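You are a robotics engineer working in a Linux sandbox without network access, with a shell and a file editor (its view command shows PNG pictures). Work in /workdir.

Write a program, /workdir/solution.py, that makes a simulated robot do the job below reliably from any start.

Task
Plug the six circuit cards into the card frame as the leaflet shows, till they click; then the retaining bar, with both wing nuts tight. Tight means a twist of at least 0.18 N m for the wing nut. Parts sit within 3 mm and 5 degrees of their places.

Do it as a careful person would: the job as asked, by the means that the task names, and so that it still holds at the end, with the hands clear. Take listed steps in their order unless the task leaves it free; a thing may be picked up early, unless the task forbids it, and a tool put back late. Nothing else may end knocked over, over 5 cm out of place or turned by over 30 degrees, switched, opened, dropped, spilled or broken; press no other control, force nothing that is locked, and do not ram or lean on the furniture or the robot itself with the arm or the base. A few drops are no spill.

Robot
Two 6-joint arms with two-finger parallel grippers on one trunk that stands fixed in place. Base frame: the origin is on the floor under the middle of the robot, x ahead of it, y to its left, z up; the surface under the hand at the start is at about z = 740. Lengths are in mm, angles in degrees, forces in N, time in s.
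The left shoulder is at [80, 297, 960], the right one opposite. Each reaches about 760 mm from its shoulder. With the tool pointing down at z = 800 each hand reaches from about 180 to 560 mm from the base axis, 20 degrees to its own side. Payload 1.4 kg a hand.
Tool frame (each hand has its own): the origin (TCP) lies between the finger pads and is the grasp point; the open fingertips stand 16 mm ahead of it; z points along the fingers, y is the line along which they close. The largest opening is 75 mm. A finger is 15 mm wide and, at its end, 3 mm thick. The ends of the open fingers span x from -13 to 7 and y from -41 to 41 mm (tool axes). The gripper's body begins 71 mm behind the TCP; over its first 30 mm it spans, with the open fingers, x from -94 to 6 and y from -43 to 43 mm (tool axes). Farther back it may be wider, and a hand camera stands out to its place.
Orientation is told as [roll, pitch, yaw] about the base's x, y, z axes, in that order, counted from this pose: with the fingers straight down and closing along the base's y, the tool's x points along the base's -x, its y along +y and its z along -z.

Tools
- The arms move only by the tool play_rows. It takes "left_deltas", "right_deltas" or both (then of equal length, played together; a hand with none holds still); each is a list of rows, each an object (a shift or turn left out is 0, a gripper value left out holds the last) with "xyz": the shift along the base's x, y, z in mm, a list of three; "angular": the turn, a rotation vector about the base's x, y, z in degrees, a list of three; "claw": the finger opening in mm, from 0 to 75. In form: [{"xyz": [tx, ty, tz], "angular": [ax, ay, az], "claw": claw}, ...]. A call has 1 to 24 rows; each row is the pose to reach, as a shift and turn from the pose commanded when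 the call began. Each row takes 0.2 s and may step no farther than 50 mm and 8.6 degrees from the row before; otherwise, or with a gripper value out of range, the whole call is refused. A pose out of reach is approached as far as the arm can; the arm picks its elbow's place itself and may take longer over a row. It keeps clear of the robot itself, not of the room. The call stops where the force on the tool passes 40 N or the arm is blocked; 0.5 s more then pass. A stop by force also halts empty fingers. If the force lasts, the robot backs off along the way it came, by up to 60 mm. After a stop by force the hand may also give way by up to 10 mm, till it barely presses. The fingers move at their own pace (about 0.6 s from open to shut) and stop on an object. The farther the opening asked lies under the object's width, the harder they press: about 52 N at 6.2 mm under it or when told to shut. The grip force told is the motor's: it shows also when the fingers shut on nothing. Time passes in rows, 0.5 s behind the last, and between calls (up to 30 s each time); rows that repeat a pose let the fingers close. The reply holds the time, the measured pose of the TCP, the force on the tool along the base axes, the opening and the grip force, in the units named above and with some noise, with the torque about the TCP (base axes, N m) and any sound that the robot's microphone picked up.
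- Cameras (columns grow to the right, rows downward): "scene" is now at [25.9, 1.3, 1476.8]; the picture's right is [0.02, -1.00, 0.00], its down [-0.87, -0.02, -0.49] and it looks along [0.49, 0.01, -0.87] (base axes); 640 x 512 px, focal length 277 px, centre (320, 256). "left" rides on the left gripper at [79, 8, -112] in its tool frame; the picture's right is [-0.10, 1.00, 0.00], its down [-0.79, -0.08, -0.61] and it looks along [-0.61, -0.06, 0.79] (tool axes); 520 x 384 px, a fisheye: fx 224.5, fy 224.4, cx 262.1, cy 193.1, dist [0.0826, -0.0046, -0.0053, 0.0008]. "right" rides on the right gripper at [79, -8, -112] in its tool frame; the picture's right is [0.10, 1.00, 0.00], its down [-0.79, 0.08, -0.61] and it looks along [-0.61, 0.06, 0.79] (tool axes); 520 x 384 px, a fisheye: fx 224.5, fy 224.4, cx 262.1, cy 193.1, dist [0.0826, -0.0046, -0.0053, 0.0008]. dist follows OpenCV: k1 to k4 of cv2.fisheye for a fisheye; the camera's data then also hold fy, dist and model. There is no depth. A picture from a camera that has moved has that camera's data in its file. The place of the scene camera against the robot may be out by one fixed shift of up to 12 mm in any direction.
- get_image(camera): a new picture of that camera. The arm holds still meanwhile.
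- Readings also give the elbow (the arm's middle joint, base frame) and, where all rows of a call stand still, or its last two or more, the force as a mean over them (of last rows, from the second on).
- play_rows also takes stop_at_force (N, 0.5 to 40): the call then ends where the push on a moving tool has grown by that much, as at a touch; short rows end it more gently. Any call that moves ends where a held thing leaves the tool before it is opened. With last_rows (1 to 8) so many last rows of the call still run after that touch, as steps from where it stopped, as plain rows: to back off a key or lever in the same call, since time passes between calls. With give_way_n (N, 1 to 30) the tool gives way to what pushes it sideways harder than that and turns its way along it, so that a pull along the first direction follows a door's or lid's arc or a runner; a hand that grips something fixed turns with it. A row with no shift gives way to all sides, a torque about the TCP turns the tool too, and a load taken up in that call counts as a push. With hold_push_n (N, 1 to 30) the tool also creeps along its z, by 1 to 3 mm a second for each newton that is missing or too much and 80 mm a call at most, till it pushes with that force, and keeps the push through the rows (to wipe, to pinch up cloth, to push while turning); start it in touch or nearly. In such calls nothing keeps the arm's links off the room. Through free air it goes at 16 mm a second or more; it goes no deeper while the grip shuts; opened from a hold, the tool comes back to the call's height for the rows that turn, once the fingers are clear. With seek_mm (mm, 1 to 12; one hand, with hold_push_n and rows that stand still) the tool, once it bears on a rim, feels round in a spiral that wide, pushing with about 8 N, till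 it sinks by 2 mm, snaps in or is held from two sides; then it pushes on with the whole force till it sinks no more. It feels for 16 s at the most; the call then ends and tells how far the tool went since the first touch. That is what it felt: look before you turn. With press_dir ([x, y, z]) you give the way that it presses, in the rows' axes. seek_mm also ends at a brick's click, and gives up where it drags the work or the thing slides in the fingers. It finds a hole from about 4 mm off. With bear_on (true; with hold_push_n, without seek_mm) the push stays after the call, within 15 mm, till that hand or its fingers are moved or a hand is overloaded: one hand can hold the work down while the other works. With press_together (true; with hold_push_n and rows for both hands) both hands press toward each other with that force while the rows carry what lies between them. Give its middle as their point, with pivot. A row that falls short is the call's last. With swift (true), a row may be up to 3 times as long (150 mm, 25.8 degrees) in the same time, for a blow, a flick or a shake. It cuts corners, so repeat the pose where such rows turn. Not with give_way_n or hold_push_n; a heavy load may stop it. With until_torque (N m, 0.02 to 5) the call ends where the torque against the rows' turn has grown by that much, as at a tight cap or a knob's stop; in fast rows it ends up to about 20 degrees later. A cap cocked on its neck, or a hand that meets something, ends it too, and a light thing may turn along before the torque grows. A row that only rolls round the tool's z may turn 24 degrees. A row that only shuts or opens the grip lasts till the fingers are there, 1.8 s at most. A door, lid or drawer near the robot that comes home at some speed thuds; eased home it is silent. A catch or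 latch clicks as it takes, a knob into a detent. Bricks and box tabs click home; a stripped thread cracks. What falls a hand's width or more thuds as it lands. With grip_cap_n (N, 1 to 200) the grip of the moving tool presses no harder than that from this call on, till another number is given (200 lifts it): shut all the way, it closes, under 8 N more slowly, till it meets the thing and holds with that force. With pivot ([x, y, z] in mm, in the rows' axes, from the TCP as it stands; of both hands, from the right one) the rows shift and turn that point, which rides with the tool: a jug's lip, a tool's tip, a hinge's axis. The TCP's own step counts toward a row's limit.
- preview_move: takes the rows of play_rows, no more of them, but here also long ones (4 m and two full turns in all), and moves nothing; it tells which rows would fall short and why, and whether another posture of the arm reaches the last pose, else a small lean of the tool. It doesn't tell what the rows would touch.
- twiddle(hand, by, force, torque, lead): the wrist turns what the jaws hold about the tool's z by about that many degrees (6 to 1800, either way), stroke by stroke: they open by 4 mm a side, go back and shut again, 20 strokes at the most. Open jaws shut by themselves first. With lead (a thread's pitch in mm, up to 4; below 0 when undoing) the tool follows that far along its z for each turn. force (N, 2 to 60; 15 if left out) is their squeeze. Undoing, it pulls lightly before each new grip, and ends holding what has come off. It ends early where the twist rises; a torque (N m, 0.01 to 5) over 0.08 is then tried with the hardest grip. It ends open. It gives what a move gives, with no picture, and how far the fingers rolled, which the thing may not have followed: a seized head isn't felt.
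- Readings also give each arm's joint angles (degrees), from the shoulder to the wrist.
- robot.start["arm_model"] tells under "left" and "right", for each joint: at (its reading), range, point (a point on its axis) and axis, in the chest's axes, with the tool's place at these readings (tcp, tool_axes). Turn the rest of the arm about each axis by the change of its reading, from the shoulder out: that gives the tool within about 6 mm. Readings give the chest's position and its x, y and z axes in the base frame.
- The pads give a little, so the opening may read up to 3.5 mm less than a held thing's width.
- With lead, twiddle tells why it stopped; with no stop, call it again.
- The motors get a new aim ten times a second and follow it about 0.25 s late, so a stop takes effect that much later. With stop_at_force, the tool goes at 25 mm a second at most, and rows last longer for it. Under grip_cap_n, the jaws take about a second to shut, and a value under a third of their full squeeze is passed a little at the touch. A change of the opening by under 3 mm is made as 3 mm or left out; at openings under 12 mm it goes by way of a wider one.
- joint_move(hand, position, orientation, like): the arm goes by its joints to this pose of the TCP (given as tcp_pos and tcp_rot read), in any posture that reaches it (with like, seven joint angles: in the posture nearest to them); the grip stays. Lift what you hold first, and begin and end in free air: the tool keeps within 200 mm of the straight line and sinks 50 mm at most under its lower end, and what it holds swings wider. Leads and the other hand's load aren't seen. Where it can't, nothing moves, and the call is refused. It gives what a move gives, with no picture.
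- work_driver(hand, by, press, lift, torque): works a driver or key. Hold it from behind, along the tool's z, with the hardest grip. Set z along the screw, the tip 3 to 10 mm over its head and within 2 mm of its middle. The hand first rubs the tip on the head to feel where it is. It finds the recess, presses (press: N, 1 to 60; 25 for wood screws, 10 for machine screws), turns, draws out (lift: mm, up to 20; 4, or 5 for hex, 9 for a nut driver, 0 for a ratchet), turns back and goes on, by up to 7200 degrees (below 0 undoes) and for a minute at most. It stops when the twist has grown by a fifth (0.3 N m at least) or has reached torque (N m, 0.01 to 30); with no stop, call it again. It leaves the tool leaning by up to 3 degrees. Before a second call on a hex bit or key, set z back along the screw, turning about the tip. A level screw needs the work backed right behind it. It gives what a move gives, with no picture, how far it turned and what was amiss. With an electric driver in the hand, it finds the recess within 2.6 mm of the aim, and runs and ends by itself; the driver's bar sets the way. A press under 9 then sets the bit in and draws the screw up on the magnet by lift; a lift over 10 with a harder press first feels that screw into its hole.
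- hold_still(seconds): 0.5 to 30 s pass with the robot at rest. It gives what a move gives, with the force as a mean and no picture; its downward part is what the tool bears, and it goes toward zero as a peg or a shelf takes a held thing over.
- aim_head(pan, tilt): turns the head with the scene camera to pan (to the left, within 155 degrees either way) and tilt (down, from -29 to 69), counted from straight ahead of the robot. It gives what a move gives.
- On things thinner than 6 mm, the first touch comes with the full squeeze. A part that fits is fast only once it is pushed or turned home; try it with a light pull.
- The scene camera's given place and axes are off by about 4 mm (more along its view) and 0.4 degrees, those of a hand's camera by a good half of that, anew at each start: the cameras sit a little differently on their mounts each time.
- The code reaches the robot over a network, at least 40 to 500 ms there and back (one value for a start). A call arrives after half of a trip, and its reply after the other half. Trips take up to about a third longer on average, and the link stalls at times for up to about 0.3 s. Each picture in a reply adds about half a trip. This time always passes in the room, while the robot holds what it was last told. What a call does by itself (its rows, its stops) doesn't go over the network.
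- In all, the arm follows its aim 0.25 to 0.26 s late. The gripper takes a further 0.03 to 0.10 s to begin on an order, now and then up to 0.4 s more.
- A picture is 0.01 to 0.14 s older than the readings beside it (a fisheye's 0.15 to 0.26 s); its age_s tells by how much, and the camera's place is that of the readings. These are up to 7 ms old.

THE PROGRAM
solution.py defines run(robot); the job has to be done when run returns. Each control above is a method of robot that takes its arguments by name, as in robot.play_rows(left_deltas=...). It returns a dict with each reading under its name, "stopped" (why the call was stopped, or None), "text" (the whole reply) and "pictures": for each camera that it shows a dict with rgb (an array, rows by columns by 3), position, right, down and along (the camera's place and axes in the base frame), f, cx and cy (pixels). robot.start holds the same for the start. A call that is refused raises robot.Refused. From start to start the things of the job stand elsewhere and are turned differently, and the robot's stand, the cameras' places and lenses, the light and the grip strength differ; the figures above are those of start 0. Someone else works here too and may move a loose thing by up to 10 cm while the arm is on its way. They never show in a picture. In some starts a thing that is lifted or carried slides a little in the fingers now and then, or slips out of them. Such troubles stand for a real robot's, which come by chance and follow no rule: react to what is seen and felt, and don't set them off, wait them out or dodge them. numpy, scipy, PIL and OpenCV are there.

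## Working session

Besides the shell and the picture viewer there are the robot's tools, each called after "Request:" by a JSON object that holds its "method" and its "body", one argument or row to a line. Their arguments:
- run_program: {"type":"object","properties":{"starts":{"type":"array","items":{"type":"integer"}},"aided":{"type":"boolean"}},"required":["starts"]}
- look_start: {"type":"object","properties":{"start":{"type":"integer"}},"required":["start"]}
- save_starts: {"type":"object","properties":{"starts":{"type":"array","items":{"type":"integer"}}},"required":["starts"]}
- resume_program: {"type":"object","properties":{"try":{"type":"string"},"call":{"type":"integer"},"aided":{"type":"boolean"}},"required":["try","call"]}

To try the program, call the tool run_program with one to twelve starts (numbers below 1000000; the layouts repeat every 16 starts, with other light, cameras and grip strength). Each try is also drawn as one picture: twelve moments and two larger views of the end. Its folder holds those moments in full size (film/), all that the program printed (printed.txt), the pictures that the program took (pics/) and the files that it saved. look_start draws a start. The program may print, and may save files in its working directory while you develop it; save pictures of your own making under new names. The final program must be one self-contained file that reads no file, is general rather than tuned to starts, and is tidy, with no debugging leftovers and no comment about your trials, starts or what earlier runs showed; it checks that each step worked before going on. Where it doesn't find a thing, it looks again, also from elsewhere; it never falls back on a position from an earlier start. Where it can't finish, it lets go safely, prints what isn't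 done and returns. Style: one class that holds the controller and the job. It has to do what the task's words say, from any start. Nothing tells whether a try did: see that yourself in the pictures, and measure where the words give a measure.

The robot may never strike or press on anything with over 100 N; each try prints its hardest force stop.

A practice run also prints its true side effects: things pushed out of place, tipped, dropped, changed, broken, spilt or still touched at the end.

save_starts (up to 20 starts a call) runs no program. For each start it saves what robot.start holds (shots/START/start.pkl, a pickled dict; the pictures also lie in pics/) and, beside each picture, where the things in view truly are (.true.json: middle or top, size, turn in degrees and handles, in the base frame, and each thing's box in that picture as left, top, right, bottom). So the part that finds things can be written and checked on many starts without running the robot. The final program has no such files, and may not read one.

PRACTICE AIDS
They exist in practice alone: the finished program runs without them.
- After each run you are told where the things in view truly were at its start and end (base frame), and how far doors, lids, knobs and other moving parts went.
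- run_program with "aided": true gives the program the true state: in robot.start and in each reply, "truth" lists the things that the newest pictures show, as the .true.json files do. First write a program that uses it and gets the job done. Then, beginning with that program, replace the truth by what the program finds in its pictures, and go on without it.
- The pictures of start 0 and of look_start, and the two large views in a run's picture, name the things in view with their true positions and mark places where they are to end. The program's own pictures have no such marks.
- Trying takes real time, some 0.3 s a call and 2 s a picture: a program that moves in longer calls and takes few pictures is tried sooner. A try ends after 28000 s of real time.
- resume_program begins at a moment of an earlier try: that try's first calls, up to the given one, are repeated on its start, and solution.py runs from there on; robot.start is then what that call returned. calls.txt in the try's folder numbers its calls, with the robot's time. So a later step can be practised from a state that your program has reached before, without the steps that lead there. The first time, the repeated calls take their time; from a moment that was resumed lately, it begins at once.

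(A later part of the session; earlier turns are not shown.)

```bash
cd /workdir; cat src/50_core.py src/55_move.py
```

```text
class CardFrameJob:
    """The controller of both arms, what it knows of the bench, and the job itself."""

    def __init__(self, robot):
        self.robot = robot
        self.random = np.random.default_rng(0)
        self.state, self.doubt = np.zeros(57), np.eye(57) * 1e4
        self.arms = {hand: Bag(lead=np.zeros(6), trim=np.zeros(6), adrift=False) for hand in SIDE}
        self.note(robot.start)
        spread = np.r_[[1.5] * 6, 0.4 * JOINT_SAG + 0.01, JOINT_PLAY, [0.4] * 3, [0.25] * 3]
        for hand, arm in self.arms.items():
            self.state[STATE[hand][6:12]] = JOINT_SAG
            self.doubt[STATE[hand], STATE[hand]] = spread ** 2
            arm.command, arm.looked_at = arm.read, arm.joints
            arm.mount = self.camera_mount(hand, view_of(robot.start['pictures'][hand]))
            arm.goal = self.tool(hand)
        self.bodies = {'frame': frame_solids(), 'card board': card_board_solids(),
                       'clamp board': clamp_board_solids()}
        self.parts = {colour: Bag(solids=card_solids('unknown'), on='card board', plain=False,
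                                  pose=flat(x, y, BOARD_TOP), spacing=2.0, least_quality=0.55,
                                  at_rest=[0.7, 1.5, 0.2, 0.2, 1, 0.5], axis=1, width=51.6,
                                  opening=CARD_OPENING, leeway=(1.5, 1.2))
                      for colour, (x, y) in zip(LEAFLET, HOLDERS)}
        self.parts['bar'] = Bag(solids=bar_solids(), on='clamp board', plain=False,
                                pose=flat(-35, 0, 22, 90), spacing=1.5, least_quality=0.45,
                                at_rest=[2, 2, 0.2, 0.2, 0.1, 1], axis=1, width=18.0,
                                opening=BAR_OPENING, leeway=(1.8, 1.2))
        self.walls, self.busy, self.setbacks = [], None, 0
        self.limit = 3600

    # -------------------------------------------------------------- readings

    def call(self, name, **arguments):
        reply = getattr(self.robot, name)(**arguments)
        self.note(reply)
        return reply

    def note(self, reply):
        for hand, arm in self.arms.items():
            if hand + '_tcp_pos' in reply:
                turn = Rotation.from_euler('xyz', reply[hand + '_tcp_rot'], degrees=True)
                arm.read = pose(reply[hand + '_tcp_pos'], turn.as_matrix() @ DOWN)
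                arm.joints = arm_joints(hand, arm.read)
                arm.opening, arm.torque = reply[hand + '_gripper_width'], reply[hand + '_torque']

    def camera_mount(self, hand, view):
        """Where a hand's camera truly sits, told by the fingers in its picture."""
        arm = self.arms[hand]
        backdrop = blind(box((-400, 300), (-400, 400), (150, 151), 'mat'))
        fingers = model_of([backdrop] + finger_solids(hand, arm.opening), 1.5)
        view.free[245:] = 0
        given = inv(arm.read) @ view.pose
        found = fit_edges([(view, inv(given))], fingers, np.eye(4), [2.3] * 3 + [0.25] * 3)
        return inv(found.pose) @ given

    def play_kept(self, hand, joints):
        """How much of the play seen at the last look still holds at these joint angles."""
        return np.exp(-((joints - self.arms[hand].looked_at) / 12) ** 2)

    def bias(self, hand, joints):
        """True joint angles less those that the motors read."""
        offset, sag, play, _ = self.state[STATE[hand]].reshape(4, 6)
        return (offset + sag * weight_torques(hand, joints) + play * self.play_kept(hand, joints)
                - JOINT_BACKLASH * self.arms[hand].lead)

    def tool(self, hand):
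        """The best guess at where the tool truly is."""
        joints = self.arms[hand].joints
        return arm_pose(hand, joints + self.bias(hand, joints))

    def mount(self, hand):
        return nudge(self.state[STATE[hand][18:]]) @ self.arms[hand].mount

    def where(self, name):
        """The pose of a hand, a large thing or a part, in the base frame."""
        if name in SIDE:
            return self.tool(name)
        if name in LANDMARKS:
            x, y, yaw = self.state[STATE[name]]
            return flat(x, y, TABLE, yaw)
        if name == 'table':
            return pose((0, 0, TABLE))
        return self.where(self.parts[name].on) @ self.parts[name].pose

    def attach(self, name, support, where=None):
        """From now on the part rides with `support`."""
        where = self.where(name) if where is None else where
        self.parts[name].on, self.parts[name].pose = support, inv(self.where(support)) @ where

    def riders(self, support):
        return {name: part for name, part in self.parts.items() if part.on == support}

    def load_of(self, support, but=None):
        """The solids of the parts that ride with `support`, in its frame."""
        return [solid for name, part in self.riders(support).items() if name != but
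                for solid in placed(part.solids, part.pose)]

    # -------------------------------------------------------------- seeing

    def unsettle(self, name, mm, degrees):
        """Allow that a large thing has moved by about this much."""
        self.doubt[STATE[name], STATE[name]] += np.square([mm, mm, degrees])

    def relocate(self, name, where):
        index = STATE[name]
        self.state[index] = *where[:2, 3], yaw_of(where)
        self.doubt[index, :] = self.doubt[:, index] = 0
        self.unsettle(name, 8, 3)

    def model(self, name):
        """A large thing with what it bears; shiny loose parts serve as occluders only."""
        solids = list(self.bodies[name])
        for part in self.riders(name).values():
            solids += [s if part.plain else blind(s) for s in placed(part.solids, part.pose)]
        return model_of(solids)

    def look(self, hand):
        """Take a picture with a hand's camera and learn from the large things in it."""
        arm = self.arms[hand]
        view = view_of(self.call('get_image', camera=hand)['pictures'][hand])
        view.hand, view.sighted = hand, set()
        self.screen(view)

        play, kept = STATE[hand][12:18], self.play_kept(hand, arm.joints)
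        self.state[play] *= kept
        self.doubt[play, :] *= kept[:, None]
        self.doubt[:, play] *= kept
        self.doubt[play, play] += JOINT_PLAY ** 2 * (1.5 - kept ** 2)
        arm.looked_at = arm.joints
        for name in sorted(LANDMARKS, key=lambda n: norm(self.where(n)[:2, 3] - arm.read[:2, 3])):
            self.unsettle(name, 0.2, 0.05)
            self.sight(view, name)
        return view

    def screen(self, view):
        """Mask the gripper's body; `view.beyond` also masks the fingers and what they hold."""
        hand = view.hand
        opening, seen = self.arms[hand].opening, inv(self.mount(hand))
        hide(view, gripper_body(opening), seen)
        view.beyond = Bag(**{**vars(view), 'free': view.free.copy()})
        hide(view.beyond, finger_solids(hand, opening), seen, 2)
        hide(view.beyond, self.load_of(hand), seen, 4)

    def camera(self, view):
        return self.tool(view.hand) @ self.mount(view.hand)

    def expected(self, view, name):
        """How a large thing should appear, and how that changes with the filter's state."""
        hand, joints = view.hand, self.arms[view.hand].joints
        where, tool = self.where(name), self.tool(hand)

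        def into_thing(origin, axes):
            to_thing = where[:3, :3].T
            lever = np.radians(np.cross(axes.T, where[:3, 3] - origin)).T
            return np.block([[to_thing @ axes, to_thing @ lever], [np.zeros((3, 3)), to_thing @ axes]])

        by_joint = -into_thing(tool[:3, 3], np.eye(3)) @ arm_jacobian(hand, joints)
        jacobian = np.zeros((6, len(self.state)))
        jacobian[:, STATE[hand]] = np.hstack([by_joint, by_joint * weight_torques(hand, joints),
                                              by_joint, -into_thing(tool[:3, 3], tool[:3, :3])])
        jacobian[:, STATE[name]] = into_thing(where[:3, 3], np.eye(3))[:, [0, 1, 5]]
        return inv(self.camera(view)) @ where, jacobian

    def sight(self, view, name):
        """Fit a large thing near where it is expected and correct the filter by it."""
        seen, jacobian = self.expected(view, name)
        if norm(seen[:3, 3]) > 520:
            return False
        model = self.model(name)
        spread = jacobian @ self.doubt @ jacobian.T
        loose = 4 * spread + np.diag([1.0] * 3 + [0.1] * 3)
        if np.trace(spread[:3, :3]) > 40:
            seen_at = self.scan(view, name, model, 30, (-4, -2, 0, 2, 4))
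            found = fit_edges([(view.beyond, np.eye(4))], model, seen_at, loose, prior=seen)
        else:
            found = fit_edges([(view.beyond, np.eye(4))], model, seen, loose, (8, 4, 3))
        miss = step_of(inv(seen) @ found.pose)
        noise = 5 * found.spread + np.diag([0.01] * 3 + [0.001] * 3)
        self.trace('sight', name, found, miss, miss @ np.linalg.solve(spread + noise, miss))
        if found.count < 120 or found.quality < 0.55:
            return False
        if miss @ np.linalg.solve(spread + noise, miss) > 40:
            self.unsettle(name, 4, 1.5)
            spread = jacobian @ self.doubt @ jacobian.T
            if miss @ np.linalg.solve(spread + noise, miss) > 90:
                return False
        gain = self.doubt @ jacobian.T @ np.linalg.inv(spread + noise)
        self.state += gain @ miss
        self.doubt -= gain @ jacobian @ self.doubt
        self.doubt = (self.doubt + self.doubt.T) / 2
        view.sighted.add(name)
        return True

    def scan(self, view, name, model, reach, turns):
        """The best match for a large thing within `reach` of its place, in the camera's frame."""
        camera = self.camera(view)
        best = match(view.beyond, camera, model, self.where(name), 25, 160, reach, turns, 3.0)[0]
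        return inv(camera) @ best[1]

    def whim(self):
        """A random extra cost after setbacks, so that another way gets its turn."""
        return self.random.uniform(0, 1.5 * self.setbacks)

    def trace(self, *things):
        pass

    def refit(self, view, name, spread, spans=(8, 4, 3), nudges=()):
        """Fit a part in a picture, from its believed pose and from nudged ones.

        The pose found is in the frame of what bears the part.
        """
        part, where = self.parts[name], self.where(name)
        around = placed(finger_solids(view.hand, self.arms[view.hand].opening + 1),
                        inv(where) @ self.tool(view.hand))
        for other in (*LANDMARKS, view.hand):
            if norm(self.where(other)[:2, 3] - where[:2, 3]) < 260:
                around += placed(self.bodies.get(other, []) + self.load_of(other, but=name),
                                 inv(where) @ self.where(other))
        around = [blind(solid) for solid in around]
        views = [(view, inv(self.camera(view)) @ self.where(part.on))]
        found = max((fit_edges(views, model_of(part.solids + placed(around, inv(step)), part.spacing, shy=4),
                               part.pose @ step, spread, spans, part.pose)
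                     for step in (np.eye(4), *nudges)), key=lambda fit: fit.quality)
        self.trace('refit', name, found, step_of(inv(part.pose) @ found.pose))
        return found

    # -------------------------------------------------------------- moving

    def play(self, hand, aims, **options):
        """Send joint aims as rows; returns the last reply."""
        arm = self.arms[hand]
        poses = [arm.command]
        for joints in aims:
            start, goal = poses[-1], arm_pose(hand, np.clip(joints, JOINT_LOW - 1, JOINT_HIGH + 1))
            count = int(max(np.divide(gap(start, goal), (48, 8.2)))) + 1
            poses += [between(start, goal, (k + 1) / count) for k in range(count)]
        heard = ''
        for first in range(1, len(poses), 24):
            batch, origin = poses[first:first + 24], arm.command
            rows = [{'xyz': (p[:3, 3] - origin[:3, 3]).tolist(),
                     'angular': vec_of(p[:3, :3] @ origin[:3, :3].T).tolist()} for p in batch]
            reply = self.call('play_rows', **{hand + '_deltas': rows}, **options)
            heard += reply['text']
            arm.command = batch[-1]
            if reply['stopped'] or 'short by' in reply['text']:
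                self.trace('cut')
                arm.command, arm.goal, arm.adrift = arm.read, self.tool(hand), True
                break
        for name, part in self.riders(hand).items():
            if arm.opening < part.width - 4.5:
                raise LookupError(f'the {name} has slipped')
        return Bag(stopped=reply['stopped'], clicked='snap' in heard or 'click' in heard, text=heard)

    def follow(self, hand, path, forces=None, **options):
        """Take the tool through true joint angles, leading each joint by its friction."""
        arm = self.arms[hand]
        if arm.adrift:
            self.anchor(hand)
        last, aims = arm_joints(hand, arm.goal), []
        for k, joints in enumerate(path):
            arm.lead = np.clip(arm.lead + (joints - last) / 0.25, -1, 1)
            arm.target = joints - self.bias(hand, joints - self.state[STATE[hand][:6]])
            extra = 0 if forces is None else yielding(hand, joints, forces[k])
            aims.append(arm.target + JOINT_FRICTION * arm.lead - JOINT_DROOP + arm.trim + extra)
            last = joints
        arm.goal = arm_pose(hand, last)
        return self.play(hand, aims + aims[-1:], **options)

    def line(self, hand, start, goal, step):
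        """Joint angles along a straight line, slowing toward its end."""
        count = int(1.3 * max(np.divide(gap(start, goal), (step, min(step, 6))))) + 2
        shares = np.sin(np.pi / 2 * np.arange(1, count + 1) / count)
        return [arm_joints(hand, between(start, goal, share)) for share in shares]

    def glide(self, hand, goal, step=6.0, **options):
        return self.follow(hand, self.line(hand, self.arms[hand].goal, goal, step), **options)

    def press(self, hand, force, start=(0, 0, 0), rows=4):
        """Stay in place and let the push go from `start` to `force`."""
        joints = arm_joints(hand, self.arms[hand].goal)
        return self.follow(hand, [joints] * rows, np.linspace(start, force, rows + 1)[1:])

    def retrim(self, hand):
        """After a move through free air: allow next time for what the joints fell short."""
        arm = self.arms[hand]
        if not arm.adrift:
            arm.trim = np.clip(arm.trim + 0.35 * (arm.target - arm.joints), -3, 3)

    def grip(self, hand, opening, **options):
        self.call('play_rows', **{hand + '_deltas': [{'claw': float(opening)}]}, **options)
        return self.arms[hand].opening

    def obstacles(self, but=()):
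        frame = self.where('frame')
        blocks = [block(pose(), (-500, 1500), (-1500, 1500), (0, TABLE)),
                  block(frame, (-128, 128), (-62, 61), (0, 31)),
                  block(frame, (-95, 95), (-34, 34), (0, SOCKET_TOP))] + self.walls
        blocks += [block(frame, (-95, 95), (34 * s, 43 * s), (0, GUIDE_TOP)) for s in (-1, 1)]
        for x in STUDS:
            blocks += [block(frame, (x - 6, x + 6), (-6, 6), (0, POST_TOP)),
                       block(frame, (x - 3, x + 3), (-3, 3), (0, STUD_TOP))]
        for name in LANDMARKS[1:]:
            blocks += blocks_of(self.bodies[name], self.where(name))
        for name, part in self.parts.items():
            if part.on not in SIDE and name not in but:
                blocks += blocks_of(part.solids, self.where(name))
        return blocks

    def outline(self, hand):
        """Points on the gripper and on what it holds."""
        load = self.load_of(hand)
        points = gripper_skin(hand, self.arms[hand].opening)
        return np.vstack([points, skin(load, 6)]) if load else points

    def route(self, hand, start, goal):
        """Joint angles from one pose to another that keep as clear of everything as may be."""
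        points, blocks = self.outline(hand), self.obstacles()
        ends = [(end, clearance(hand, points, end, blocks) - 1) for end in (start, goal)]

        def stopover(end, rise, drift):
            for share in np.linspace(1, 0, 11):
                trial = shifted(end, (*drift, share * rise))
                if room_left(hand, trial) > 2:
                    return arm_joints(hand, trial)
            return arm_joints(hand, end)

        def rate(stops, enough):
            path, worst = [], 0.0
            for joints, far in zip(stops, stops[1:]):
                while norm(far - joints) > 1e-6 and worst > enough:
                    here = arm_pose(hand, joints)
                    room = clearance(hand, points, here, blocks)
                    wanted = min([22] + [free + 0.3 * gap(here, end)[0] for end, free in ends])
                    worst = min(worst, room - wanted)
                    speed = gap(here, arm_pose(hand, joints + 0.01 * unit(far - joints)))
                    step = np.clip(0.8 * room, 7, 36)
                    stride = 0.01 / max(np.divide(speed, (step, min(0.4 * step, 7.5))))
                    joints = joints + min(stride, 9, norm(far - joints)) * unit(far - joints)
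                    path.append(joints)
            return worst, path

        first, last = arm_joints(hand, start), arm_joints(hand, goal)
        best = rate([first, last], -np.inf)
        for attempt in range(150):
            if best[0] > -0.5 - attempt / 12:
                break
            drifts = self.random.normal(0, np.clip(attempt - 3, 0, 40), (2, 2))
            rises = [30 * (attempt + 1)] * 2 if attempt < 4 else self.random.uniform(15, 170, 2)
            stops = [stopover(*choice) for choice in zip((start, goal), rises, drifts)]
            if attempt > 4 and attempt % 2:
                stops.insert(1, np.mean(stops, 0) - (0, *self.random.uniform(0, 25, 2), 0, 0, 0))
            best = max(best, rate([first, *stops, last], best[0]), key=lambda way: way[0])
        self.trace('route', best[0], attempt, len(best[1]))
        if best[0] < -17:
            raise RuntimeError(f'the {hand} arm finds no clear way')
        return best[1]

    def travel(self, hand, goal):
        """Go round all obstacles to a pose in free air."""
        arm = self.arms[hand]
        if room_left(hand, goal) < -1:
            raise RuntimeError('a place that the job needs is out of reach')
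        if self.busy != hand:
            self.park()
        self.busy = hand
        for _ in range(3):
            arm.goal = self.tool(hand)
            path = [arm_joints(hand, arm.goal)] + self.route(hand, arm.goal, goal)
            ease = [path[-1] + share * (path[max(len(path) - 2, 0)] - path[-1]) for share in (0.4, 0.1, 0)]
            self.follow(hand, path[1:-1] + ease)
            if not arm.adrift:
                return self.retrim(hand)
        raise RuntimeError(f'the {hand} arm is held up on its way')

    def anchor(self, hand):
        """After a stop the robot's aim is unknown: give it a known one."""
        arm = self.arms[hand]
        here = raised(arm.read, 3)
        angles = Rotation.from_matrix(here[:3, :3] @ DOWN).as_euler('xyz', degrees=True)
        try:
            self.call('joint_move', hand=hand, position=here[:3, 3].tolist(),
                      orientation=angles.tolist(), like=np.insert(arm.joints, 2, 0).tolist())
            arm.command = here
        except self.robot.Refused:
            pass
        arm.adrift, arm.trim = False, np.zeros(6)

    def park(self):
        if self.busy:
            self.travel(self.busy, parking(self.busy))
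        self.busy = None

    def run_in(self, hand, goal, work, height):
        """A pose above the goal from which every joint has some way to go."""
        joints, pivot = arm_joints(hand, goal), carry(goal, work)
        axes = rot_z(bearing_of(hand, pivot))
        starts = [raised(turned(goal, axes @ turn, pivot), height)
                  for turn in product((-3, 3), (-4, -2, 0, 2, 4), (-3, 3))]
        return max(starts, key=lambda start: min(
            room_left(hand, start), (np.abs(arm_joints(hand, start) - joints) / JOINT_FRICTION).min()))

    def home_in(self, hand, wanted, look, work, within, height=12.0, tries=3):
        """Repeat one and the same approach till the camera shows the tool where it is wanted.

        `work` holds the points (tool frame) that matter, `within` the level and the upright
        miss that they may have. Returns whether they got there.
        """
        def there():
            miss = carry(self.tool(hand), work) - carry(wanted(), work)
            self.trace('miss', miss, self.arms[hand].target - self.arms[hand].joints)
            return norm(miss[:, :2], axis=1).max() < within[0] and np.abs(miss[:, 2]).max() < within[1]

        offset = inv(wanted()) @ self.run_in(hand, wanted(), np.mean(work, 0), height + 6)
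        for _, repeat in product(range(tries), range(4)):
            goal = wanted()
            above = raised(goal, 0.6 * height)
            self.follow(hand, self.line(hand, self.arms[hand].goal, goal @ offset, 14)
                        + self.line(hand, goal @ offset, above, 6)[:-1] + self.line(hand, above, goal, 3))
            if self.arms[hand].adrift or gap(self.tool(hand), goal)[0] > 11:
                self.glide(hand, raised(self.tool(hand), 25))
                raise RuntimeError(f'something is in the way of the {hand} hand')
            self.retrim(hand)
            if repeat == 3 or there():
                look()
                if there():
                    return True
        return False
```

```bash
cd /workdir; cat src/60_survey.py src/65_hold.py src/70_cards.py src/72_bar.py
```

```text
    # -------------------------------------------------------------- finding things

    def overview(self, names=LANDMARKS):
        """Find large things with the head camera, the arms being out of its way."""
        sides = {'frame': 0, 'card board': 230, 'clamp board': -250}
        scores = dict.fromkeys(names, 0.0)
        for pan, tilt in ((0, 60), (20, 55), (-20, 55), (0, 69)):
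            self.call('aim_head', pan=pan, tilt=tilt)
            view = view_of(self.call('get_image', camera='scene')['pictures']['scene'])
            for name in [name for name in names if scores[name] < 0.42]:
                model = self.model(name)
                height = 30 if name == 'frame' else BOARD_TOP
                rough = match(view, view.pose, model, flat(430, sides[name], TABLE), height,
                              190, 230, range(0, 360, 12), 5)[0][1]
                score, where = max((match(view, view.pose, model, rough @ flat(0, 0, 0, flip), height,
                                          190, 25, range(-9, 10, 3), 3.5)[0] for flip in (0, 180)),
                                   key=lambda result: result[0])
                self.trace('overview', name, score, where[:2, 3], yaw_of(where))
                if score > scores[name]:
                    self.relocate(name, where)
                    scores[name] = score
            if min(scores.values()) > 0.42:
                return
        if min(scores.values()) < 0.25:
            raise RuntimeError(f'the {min(scores, key=scores.get)} is not to be seen')

    def vantage(self, hand, spot, yaw, height, least_lean=0):
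        """A reachable pose at about this height from which the camera has a spot in view."""
        points, blocks = self.outline(hand), self.obstacles()
        heading = rot_z(yaw)[:, 0]
        inward = -rot_z(bearing_of(hand, spot))[:, 0]
        for back, ahead, lean in sorted(product(range(0, 300, 20), range(0, 130, 20), range(least_lean, 31, 10)),
                                        key=lambda choice: np.dot(choice, (1, 1.1, 3))):
            place = np.array([spot[0] + ahead, spot[1], height]) + back * inward + (30 - 2.0 * lean) * heading
            view = aim(place, yaw, lean)
            sight_line = np.linspace((view @ self.mount(hand))[:3, 3], spot, 20)[:-1]
            if (room_left(hand, view) > 6 and clearance(hand, points, view, blocks) > 18
                    and distance(sight_line, pose(), self.walls) > 0):
                return view
        return None

    def survey(self):
        """Find the frame and the boards, then look closely with the hands."""
        for hand, arm in self.arms.items():
            self.follow(hand, np.linspace(arm_joints(hand, arm.goal), arm_joints(hand, parking(hand)), 14)[1:])
        self.overview()
        boards = np.array([self.where(name)[:3, 3] for name in LANDMARKS[1:]])
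        self.front, self.back, self.side = boards[:, 0].min() - 200, boards[:, 0].mean() + 235, boards[1, 1] - 200
        self.walls = [block(pose(), (self.back, 1200), (-900, 900), (0, TABLE + 270)),
                      block(pose(), (0, 900), (-1000, self.side), (0, TABLE + 110)),
                      block(pose(), (-150, 70), (-110, 110), (0, 1500)),
                      block(pose(), (-150, 155), (-425, 425), (0, 855))]
        self.walls += [block(pose(), (-10, 110), (245 * s, 355 * s), (0, 1000)) for s in (-1, 1)]

    def inspect(self, hand, name, turn=0.0, height=930.0, spot=(0, 0, 0), lean=0):
        """Look at a large thing from above; if it isn't there, find it again."""
        for other_side in (0, 0, 30, -30, 60):
            place = carry(self.where(name), spot)
            yaw = bearing_of(hand, place) + turn + other_side
            lookout = self.vantage(hand, place, yaw, height, lean)
            if lookout is None:
                continue
            self.travel(hand, lookout)
            view = self.look(hand)
            if name in view.sighted or self.regain(view, name):
                return view
            self.park()
            self.overview([name])
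        raise RuntimeError(f'the {name} cannot be made out')

    def regain(self, view, name):
        """Search a picture widely for a large thing that has been moved."""
        model = self.model(name)
        seen = self.scan(view, name, model, 125, range(-42, 43, 6))
        found = fit_edges([(view.beyond, np.eye(4))], model, seen, [10] * 3 + [4] * 3, (12, 6, 3))
        self.trace('regain', name, found)
        if found.quality < 0.6 or found.count < 200:
            return False
        self.relocate(name, self.camera(view) @ found.pose)
        return self.sight(view, name)

    def face_frame(self):
        """Tell the frame's ends apart: the sockets' dark slits run out toward the red panel."""
        lead = 0.0
        for turn in (0, 50, -50):
            view = self.inspect('left', 'frame', turn)
            model, seen = self.model('frame'), inv(self.camera(view)) @ self.where('frame')
            for x in SLOTS:
                front, rear = (colours_at(view.beyond, model, seen, [(x, s * y, SOCKET_TOP) for y in range(20, 33)])
                               for s in (-1, 1))
                if min(len(front), len(rear)) > 4:
                    lead += np.log((rear[:, 1].mean() + 5) / (front[:, 1].mean() + 5))
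            self.trace('facing', lead)
            if abs(lead) > 1.2:
                break
        if lead < 0:
            self.state[STATE['frame'][2]] += 180
            self.unsettle('frame', 1, 0.2)

    def sort_cards(self):
        """Tell which card stands in which holder, and which way it faces."""
        shades, faces = [[] for _ in HOLDERS], [{-1: [], 1: []} for _ in HOLDERS]
        for side in (1, -1):
            board = self.where('card board')
            turn = wrap(yaw_of(board) + 90 * (1 + side) - bearing_of('left', board[:3, 3]))
            view = self.inspect('left', 'card board', np.clip(turn, -80, 80), 925, (20 * side, -30, 0), 20)
            model = self.model('card board')
            seen = inv(self.camera(view)) @ self.where('card board')
            wood = np.median(colours_at(view.beyond, model, seen, list(product(
                range(-70, 71, 10), (-140, -35, -25, 90, 130), [BOARD_TOP]))), 0)
            view.beyond.image = view.image * (COLOURS['wood'][:3] / wood).astype(np.float32)
            for k, (x, y) in enumerate(HOLDERS):
                shades[k] += list(colours_at(view.beyond, model, seen, list(product(
                    [x + 6 * side], y + np.arange(-20, 21, 2), [BOARD_TOP + 72]))))
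                faces[k][side] += list(colours_at(view.beyond, model, seen, list(product(
                    [x + 3 * side], y + np.arange(-30, 31, 1.5), BOARD_TOP + np.arange(30, 46, 1.5)))))
        looks = opponent(np.array([np.median(shade or [COLOURS['unknown'][:3]], 0) for shade in shades]))
        known = opponent(np.array([COLOURS[colour][:3] for colour in LEAFLET]) * (0.66, 0.54, 0.43))
        costs = norm((known[:, None] - looks) * (0.7, 1, 1), axis=2)
        for colour, k in zip(LEAFLET, linear_sum_assignment(costs)[1]):
            ahead, behind = (studded(faces[k][side]) for side in (1, -1))
            self.trace('card', colour, k, costs[:, k], ahead, behind, len(faces[k][1]), len(faces[k][-1]), np.median(shades[k], 0))
            card = self.parts[colour]
            card.solids, card.plain = card_solids(colour), True
            card.pose = flat(*HOLDERS[k], BOARD_TOP, 0 if ahead > behind else 180) @ CARD_SLOUCH

    # -------------------------------------------------------------- taking hold

    def locate(self, view, name, share=1.0):
        """Follow a resting part in a picture, where at least this share of its least quality shows."""
        part = self.parts[name]
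        found = self.refit(view, name, part.at_rest)
        if found.quality < share * part.least_quality:
            raise LookupError(f'the {name} is not where it was')
        if found.quality > 0.85 * part.least_quality:
            part.pose = found.pose

    def track(self, view, name, sure=True):
        """Follow a held part, which may slide or swing in the fingers."""
        part = self.parts[name]
        pads = inv(part.pose) @ pose((0, 0, 10))
        swings = [turned(np.eye(4), swing * pads[:3, 1], pads[:3, 3]) for swing in (-6, -3, 3, 6)]
        tight = [0.5, 0.3, 0.3, 0.3, 0.4, 0.3] if sure else [1.5, 1, 1, 0.7, 1.5, 0.7]
        found = self.refit(view, name, spread_about(pads, tight), (3, 3), [] if sure else swings[1:3])
        if found.quality < part.least_quality + 0.17:
            moved = self.refit(view, name, spread_about(pads, [3, 1, 3, 1, 5, 1]), (5, 3), swings)
            found = moved if moved.quality > found.quality + 0.06 else found
        if found.quality > part.least_quality - 0.08:
            part.pose = found.pose

    def take(self, hand, name, grip, rise):
        """Grip a resting part, with the tool at `grip` in its frame, and lift it."""
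        part, arm = self.parts[name], self.arms[hand]

        def wanted():
            return self.where(name) @ grip

        self.grip(hand, part.opening)
        self.travel(hand, raised(wanted(), 25))
        self.locate(self.look(hand), name)
        self.home_in(hand, wanted, lambda: self.locate(self.look(hand), name, 0.65), [(0, 0, 10)], part.leeway)
        self.trace('at', step_of(inv(wanted()) @ self.tool(hand)))
        width = self.grip(hand, 0)
        self.trace('width', width)
        if abs(width - part.width) > 4:
            self.grip(hand, part.opening)
            self.glide(hand, raised(arm.goal, 25))
            raise LookupError(f'the {name} is not between the fingers')
        part.origin = Bag(support=part.on, pose=part.pose, grip=grip)
        self.attach(name, hand)
        part.pose = before = squared(part.pose, part.axis)
        self.glide(hand, raised(arm.goal, rise), 6)
        self.unsettle(part.origin.support, 1.5, 0.5)
        self.track(self.look(hand), name, sure=False)
        self.trace('in hand', step_of(self.parts[name].pose @ inv(before)))

    def steer(self, name, place, points, within, height, mark='frame'):
        """Bring a held part to `place()`, judged by some of its points; says whether it got there."""
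        part = self.parts[name]
        hand = part.on

        def wanted():
            return place() @ inv(part.pose)

        def above():
            return raised(wanted(), height + (20 if room_left(hand, raised(wanted(), height + 20)) > 5 else 5))

        def look():
            view = self.look(hand)
            self.track(view, name)
            if mark and mark not in view.sighted and not self.regain(view, mark):
                self.inspect(hand, mark, height=980)
                self.travel(hand, above())

        self.travel(hand, above())
        look()
        return self.home_in(hand, wanted, look, carry(part.pose, points), within, height)

    def lower(self, name, place, step=3.0):
        """Move a held part straight to a place; returns how far above it the part stays."""
        hand = self.parts[name].on
        self.glide(hand, place @ inv(self.parts[name].pose), step)
        self.trace('lowered', step_of(inv(place) @ self.where(name)), self.reply.get(hand + '_contact_force'))
        return self.where(name)[2, 3] - place[2, 3]

    def feel_in(self, name, place, points):
        """Lower a held part into a place; if it lands on the rim, wipe it to and fro till it drops in."""
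        way, lead = unit(np.cross(self.tool(self.parts[name].on)[:3, 1], (0, 0, 1))), 0

        def miss():
            return carry(self.where(name), points) - carry(place, points)

        def sunk():
            return miss()[:, 2].max() < 5.5

        self.lower(name, place, 2)
        for side in (1, -1):
            while not sunk() and side * lead < 15 and side * miss().mean(0) @ way < 3:
                lead += 3 * side
                self.lower(name, shifted(place, lead * way), 1.5)
        if lead and sunk():
            self.lower(name, place)
        return sunk()

    def thread(self, name, place, holes):
        """Bring a held part's holes down over the studs' tips."""
        hand = self.parts[name].on
        for attempt in range(4):
            aside = self.random.normal(0, 0.3 * attempt, 3) * (1, 1, 0)
            self.steer(name, lambda: shifted(place(STUD_TOP + 2.5), aside), holes, (1.0, 2), 10)
            if self.feel_in(name, shifted(place(STUD_TOP - 8.8), aside), holes):
                self.track(self.look(hand), name)
                miss = carry(inv(place(STUD_TOP)) @ self.where(name), holes) - holes
                self.trace('holes', miss)
                if miss[:, 2].max() < -3.3 and norm(miss[:, :2], axis=1).max() < 4.5:
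                    return
            self.glide(hand, raised(self.tool(hand), 20))
        raise RuntimeError(f'the {name} does not go over the stud')

    def let_go(self, name, support, where=None):
        part, hand = self.parts[name], self.parts[name].on
        self.attach(name, support, where)
        self.grip(hand, part.opening)
        self.glide(hand, raised(self.arms[hand].goal, 25), 8)

    def set_down(self, name, support, target, grip):
        """Put a part, held by `grip`, down so that it rests at `target` in its support's frame."""
        part = self.parts[name]
        tool = target @ inv(squared(inv(grip), part.axis))
        corners = np.vstack([solid.corners for solid in part.solids])

        def place(height):
            sunk = carry(target, corners)[:, 2].min() - carry(tool @ part.pose, corners)[:, 2].min()
            return self.where(support) @ raised(tool @ part.pose, sunk + height)

        self.steer(name, lambda: place(4), [(0, 0, 0)], (5, 1.5), 12, None)
        self.lower(name, place(-0.5), 2)
        self.let_go(name, support)

    # -------------------------------------------------------------- the cards

    def slot(self, colour, height=CARD_HOME):
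        return self.where('frame') @ pose((SLOTS[LEAFLET.index(colour)], 0, height))

    def card_move(self, colour):
        """The best hand and grip for a card, and the holder where it must be gripped anew, if any."""
        ways = list(product(SIDE, (0, 180), range(-10, 46, 5)))
        grips = [pinch((0, 0, 71.5), yaw, lean, 5.5) for _, yaw, lean in ways]
        blocks, board = self.obstacles(but=[colour]), self.where('card board')

        def costs(where, rise):
            return np.array([awkwardness(hand, where @ grip, rise, CARD_OPENING, blocks) + abs(lean) / 20
                             + (hand == 'right') + self.whim() for (hand, _, lean), grip in zip(ways, grips)])

        take = costs(self.where(colour), 30)
        put = costs(self.slot(colour), 62) + [2 * (room_left(hand, self.slot(colour, 125) @ grip) < 2)
                                              for (hand, _, _), grip in zip(ways, grips)]
        options = [(take + put, None)]
        others = [part.pose[:2, 3] for name, part in self.riders('card board').items() if name != colour]
        for place, yaw in product(HOLDERS, (0, 180)):
            if all(norm(other - place) > 20 for other in others):
                there = costs(board @ flat(*place, BOARD_TOP, yaw), 34)
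                options.append((take + there + (there + put).min() + 9, flat(*place, BOARD_TOP, yaw)))
        totals, holder = min(options, key=lambda option: option[0].min())
        self.trace('grip', colour, totals.min(), ways[totals.argmin()], None if holder is None else (holder[:2, 3], yaw_of(holder)))
        if totals.min() > IMPOSSIBLE:
            raise RuntimeError(f'the {colour} card is out of reach')
        return ways[totals.argmin()][0], grips[totals.argmin()], holder

    def shelve(self, colour, holder):
        """Stand the held card in a holder of the card board."""
        hand, tab = self.parts[colour].on, [(0, -32, 0), (0, 16, 0)]

        def place(height):
            return raised(self.where('card board') @ holder, height)

        self.steer(colour, lambda: place(19), tab, (1.0, 1.5), 9, 'card board')
        if self.feel_in(colour, place(6.5), tab):
            self.lower(colour, place(-2))
            self.unsettle('card board', 2, 0.5)
            self.track(self.look(hand), colour, sure=False)
            self.trace('shelved', step_of(inv(place(0)) @ self.where(colour)))
            if (np.abs(carry(inv(place(CARD_TAB)) @ self.where(colour), (0, 0, CARD_TAB))) < (3, 5, 4)).all():
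                return self.let_go(colour, 'card board', place(0) @ CARD_SLOUCH)
        self.glide(hand, raised(self.tool(hand), 25))
        raise RuntimeError(f'the {colour} card does not go into a holder')

    def plug_card(self, colour):
        """Take a card to its slot, or to a holder on the way; says whether it is home."""
        card = self.parts[colour]
        if card.on not in SIDE:
            hand, grip, card.stopover = self.card_move(colour)
            self.take(hand, colour, grip, 30)
        if card.stopover is not None:
            self.shelve(colour, card.stopover)
            return False
        hand, corners = card.on, [(0, -38, CARD_TAB), (0, 38, CARD_TAB)]
        self.steer(colour, lambda: self.slot(colour, GUIDE_TOP - 3), corners, (1.3, 3), 10)
        if self.lower(colour, self.slot(colour, GUIDE_TOP - 21)) < 10 and self.lower(colour, self.slot(colour)) < 24:
            for force in (20, 27):
                pushed = self.press(hand, (0, 0, -force), rows=8)
                self.trace('pushed', pushed.clicked, self.reply.get(hand + '_contact_force'))
                self.press(hand, (0, 0, 0), (0, 0, 0 if pushed.stopped else -force))
                self.track(self.look(hand), colour)
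                proud = self.where(colour)[2, 3] - self.slot(colour)[2, 3]
                self.trace('end', step_of(inv(self.slot(colour)) @ self.where(colour)))
                if proud < (3.0 if pushed.clicked else 0.8):
                    self.let_go(colour, 'frame', self.slot(colour))
                    return True
                if proud > 12:
                    break
        self.glide(hand, raised(self.tool(hand), TABLE + GUIDE_TOP + 12 - self.where(colour)[2, 3]), 3)
        raise RuntimeError(f'the {colour} card does not go home')

    # -------------------------------------------------------------- the bar

    def bar_grip(self):
        """The hand, grip and way round that reach both the bar and the studs best."""
        options, blocks = [], self.obstacles(but=['bar'])
        for hand, yaw, flip, lean in product(SIDE, (0, 180), (0, 180), range(0, 46, 5)):
            grip = pinch((36 if yaw else -36, 0, BAR_THICKNESS / 2), yaw, lean, 7)
            take, put = self.where('bar') @ grip, self.where('frame') @ flat(0, 0, POST_TOP, flip) @ grip
            cost = sum(awkwardness(hand, tool, 35, BAR_OPENING, blocks) for tool in (take, put))
            options.append((cost + lean / 10 + self.whim(), hand, grip, flip))
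        cost, *best = min(options, key=lambda option: option[0])
        self.trace('grip bar', cost, best[0], tilt_of(best[1]), best[2])
        if cost > IMPOSSIBLE:
            raise RuntimeError('the bar is out of reach')
        return best

    def lay_bar(self, name):
        """Lay the bar over the studs, down onto both posts."""
        bar = self.parts[name]
        if bar.on not in SIDE:
            hand, grip, bar.flip = self.bar_grip()
            self.locate(self.inspect(hand, bar.on, spot=bar.pose[:3, 3]), name)
            self.take(hand, name, grip, 30)
        hand, holes = bar.on, [(x, 0, 0) for x in STUDS]

        def place(height):
            return self.where('frame') @ flat(0, 0, height, bar.flip)

        self.thread(name, place, holes)
        for depth in (1, 7):
            self.lower(name, place(POST_TOP - depth), 2)
            self.track(self.look(hand), name)
            miss = carry(inv(place(POST_TOP)) @ self.where(name), holes) - holes
            self.trace('end', miss)
            if np.abs(miss).max() < 3.5:
                self.let_go(name, 'frame', place(POST_TOP))
                return True
        self.lower(name, place(STUD_TOP + 10))
        raise RuntimeError('the bar does not come down on the posts')
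```

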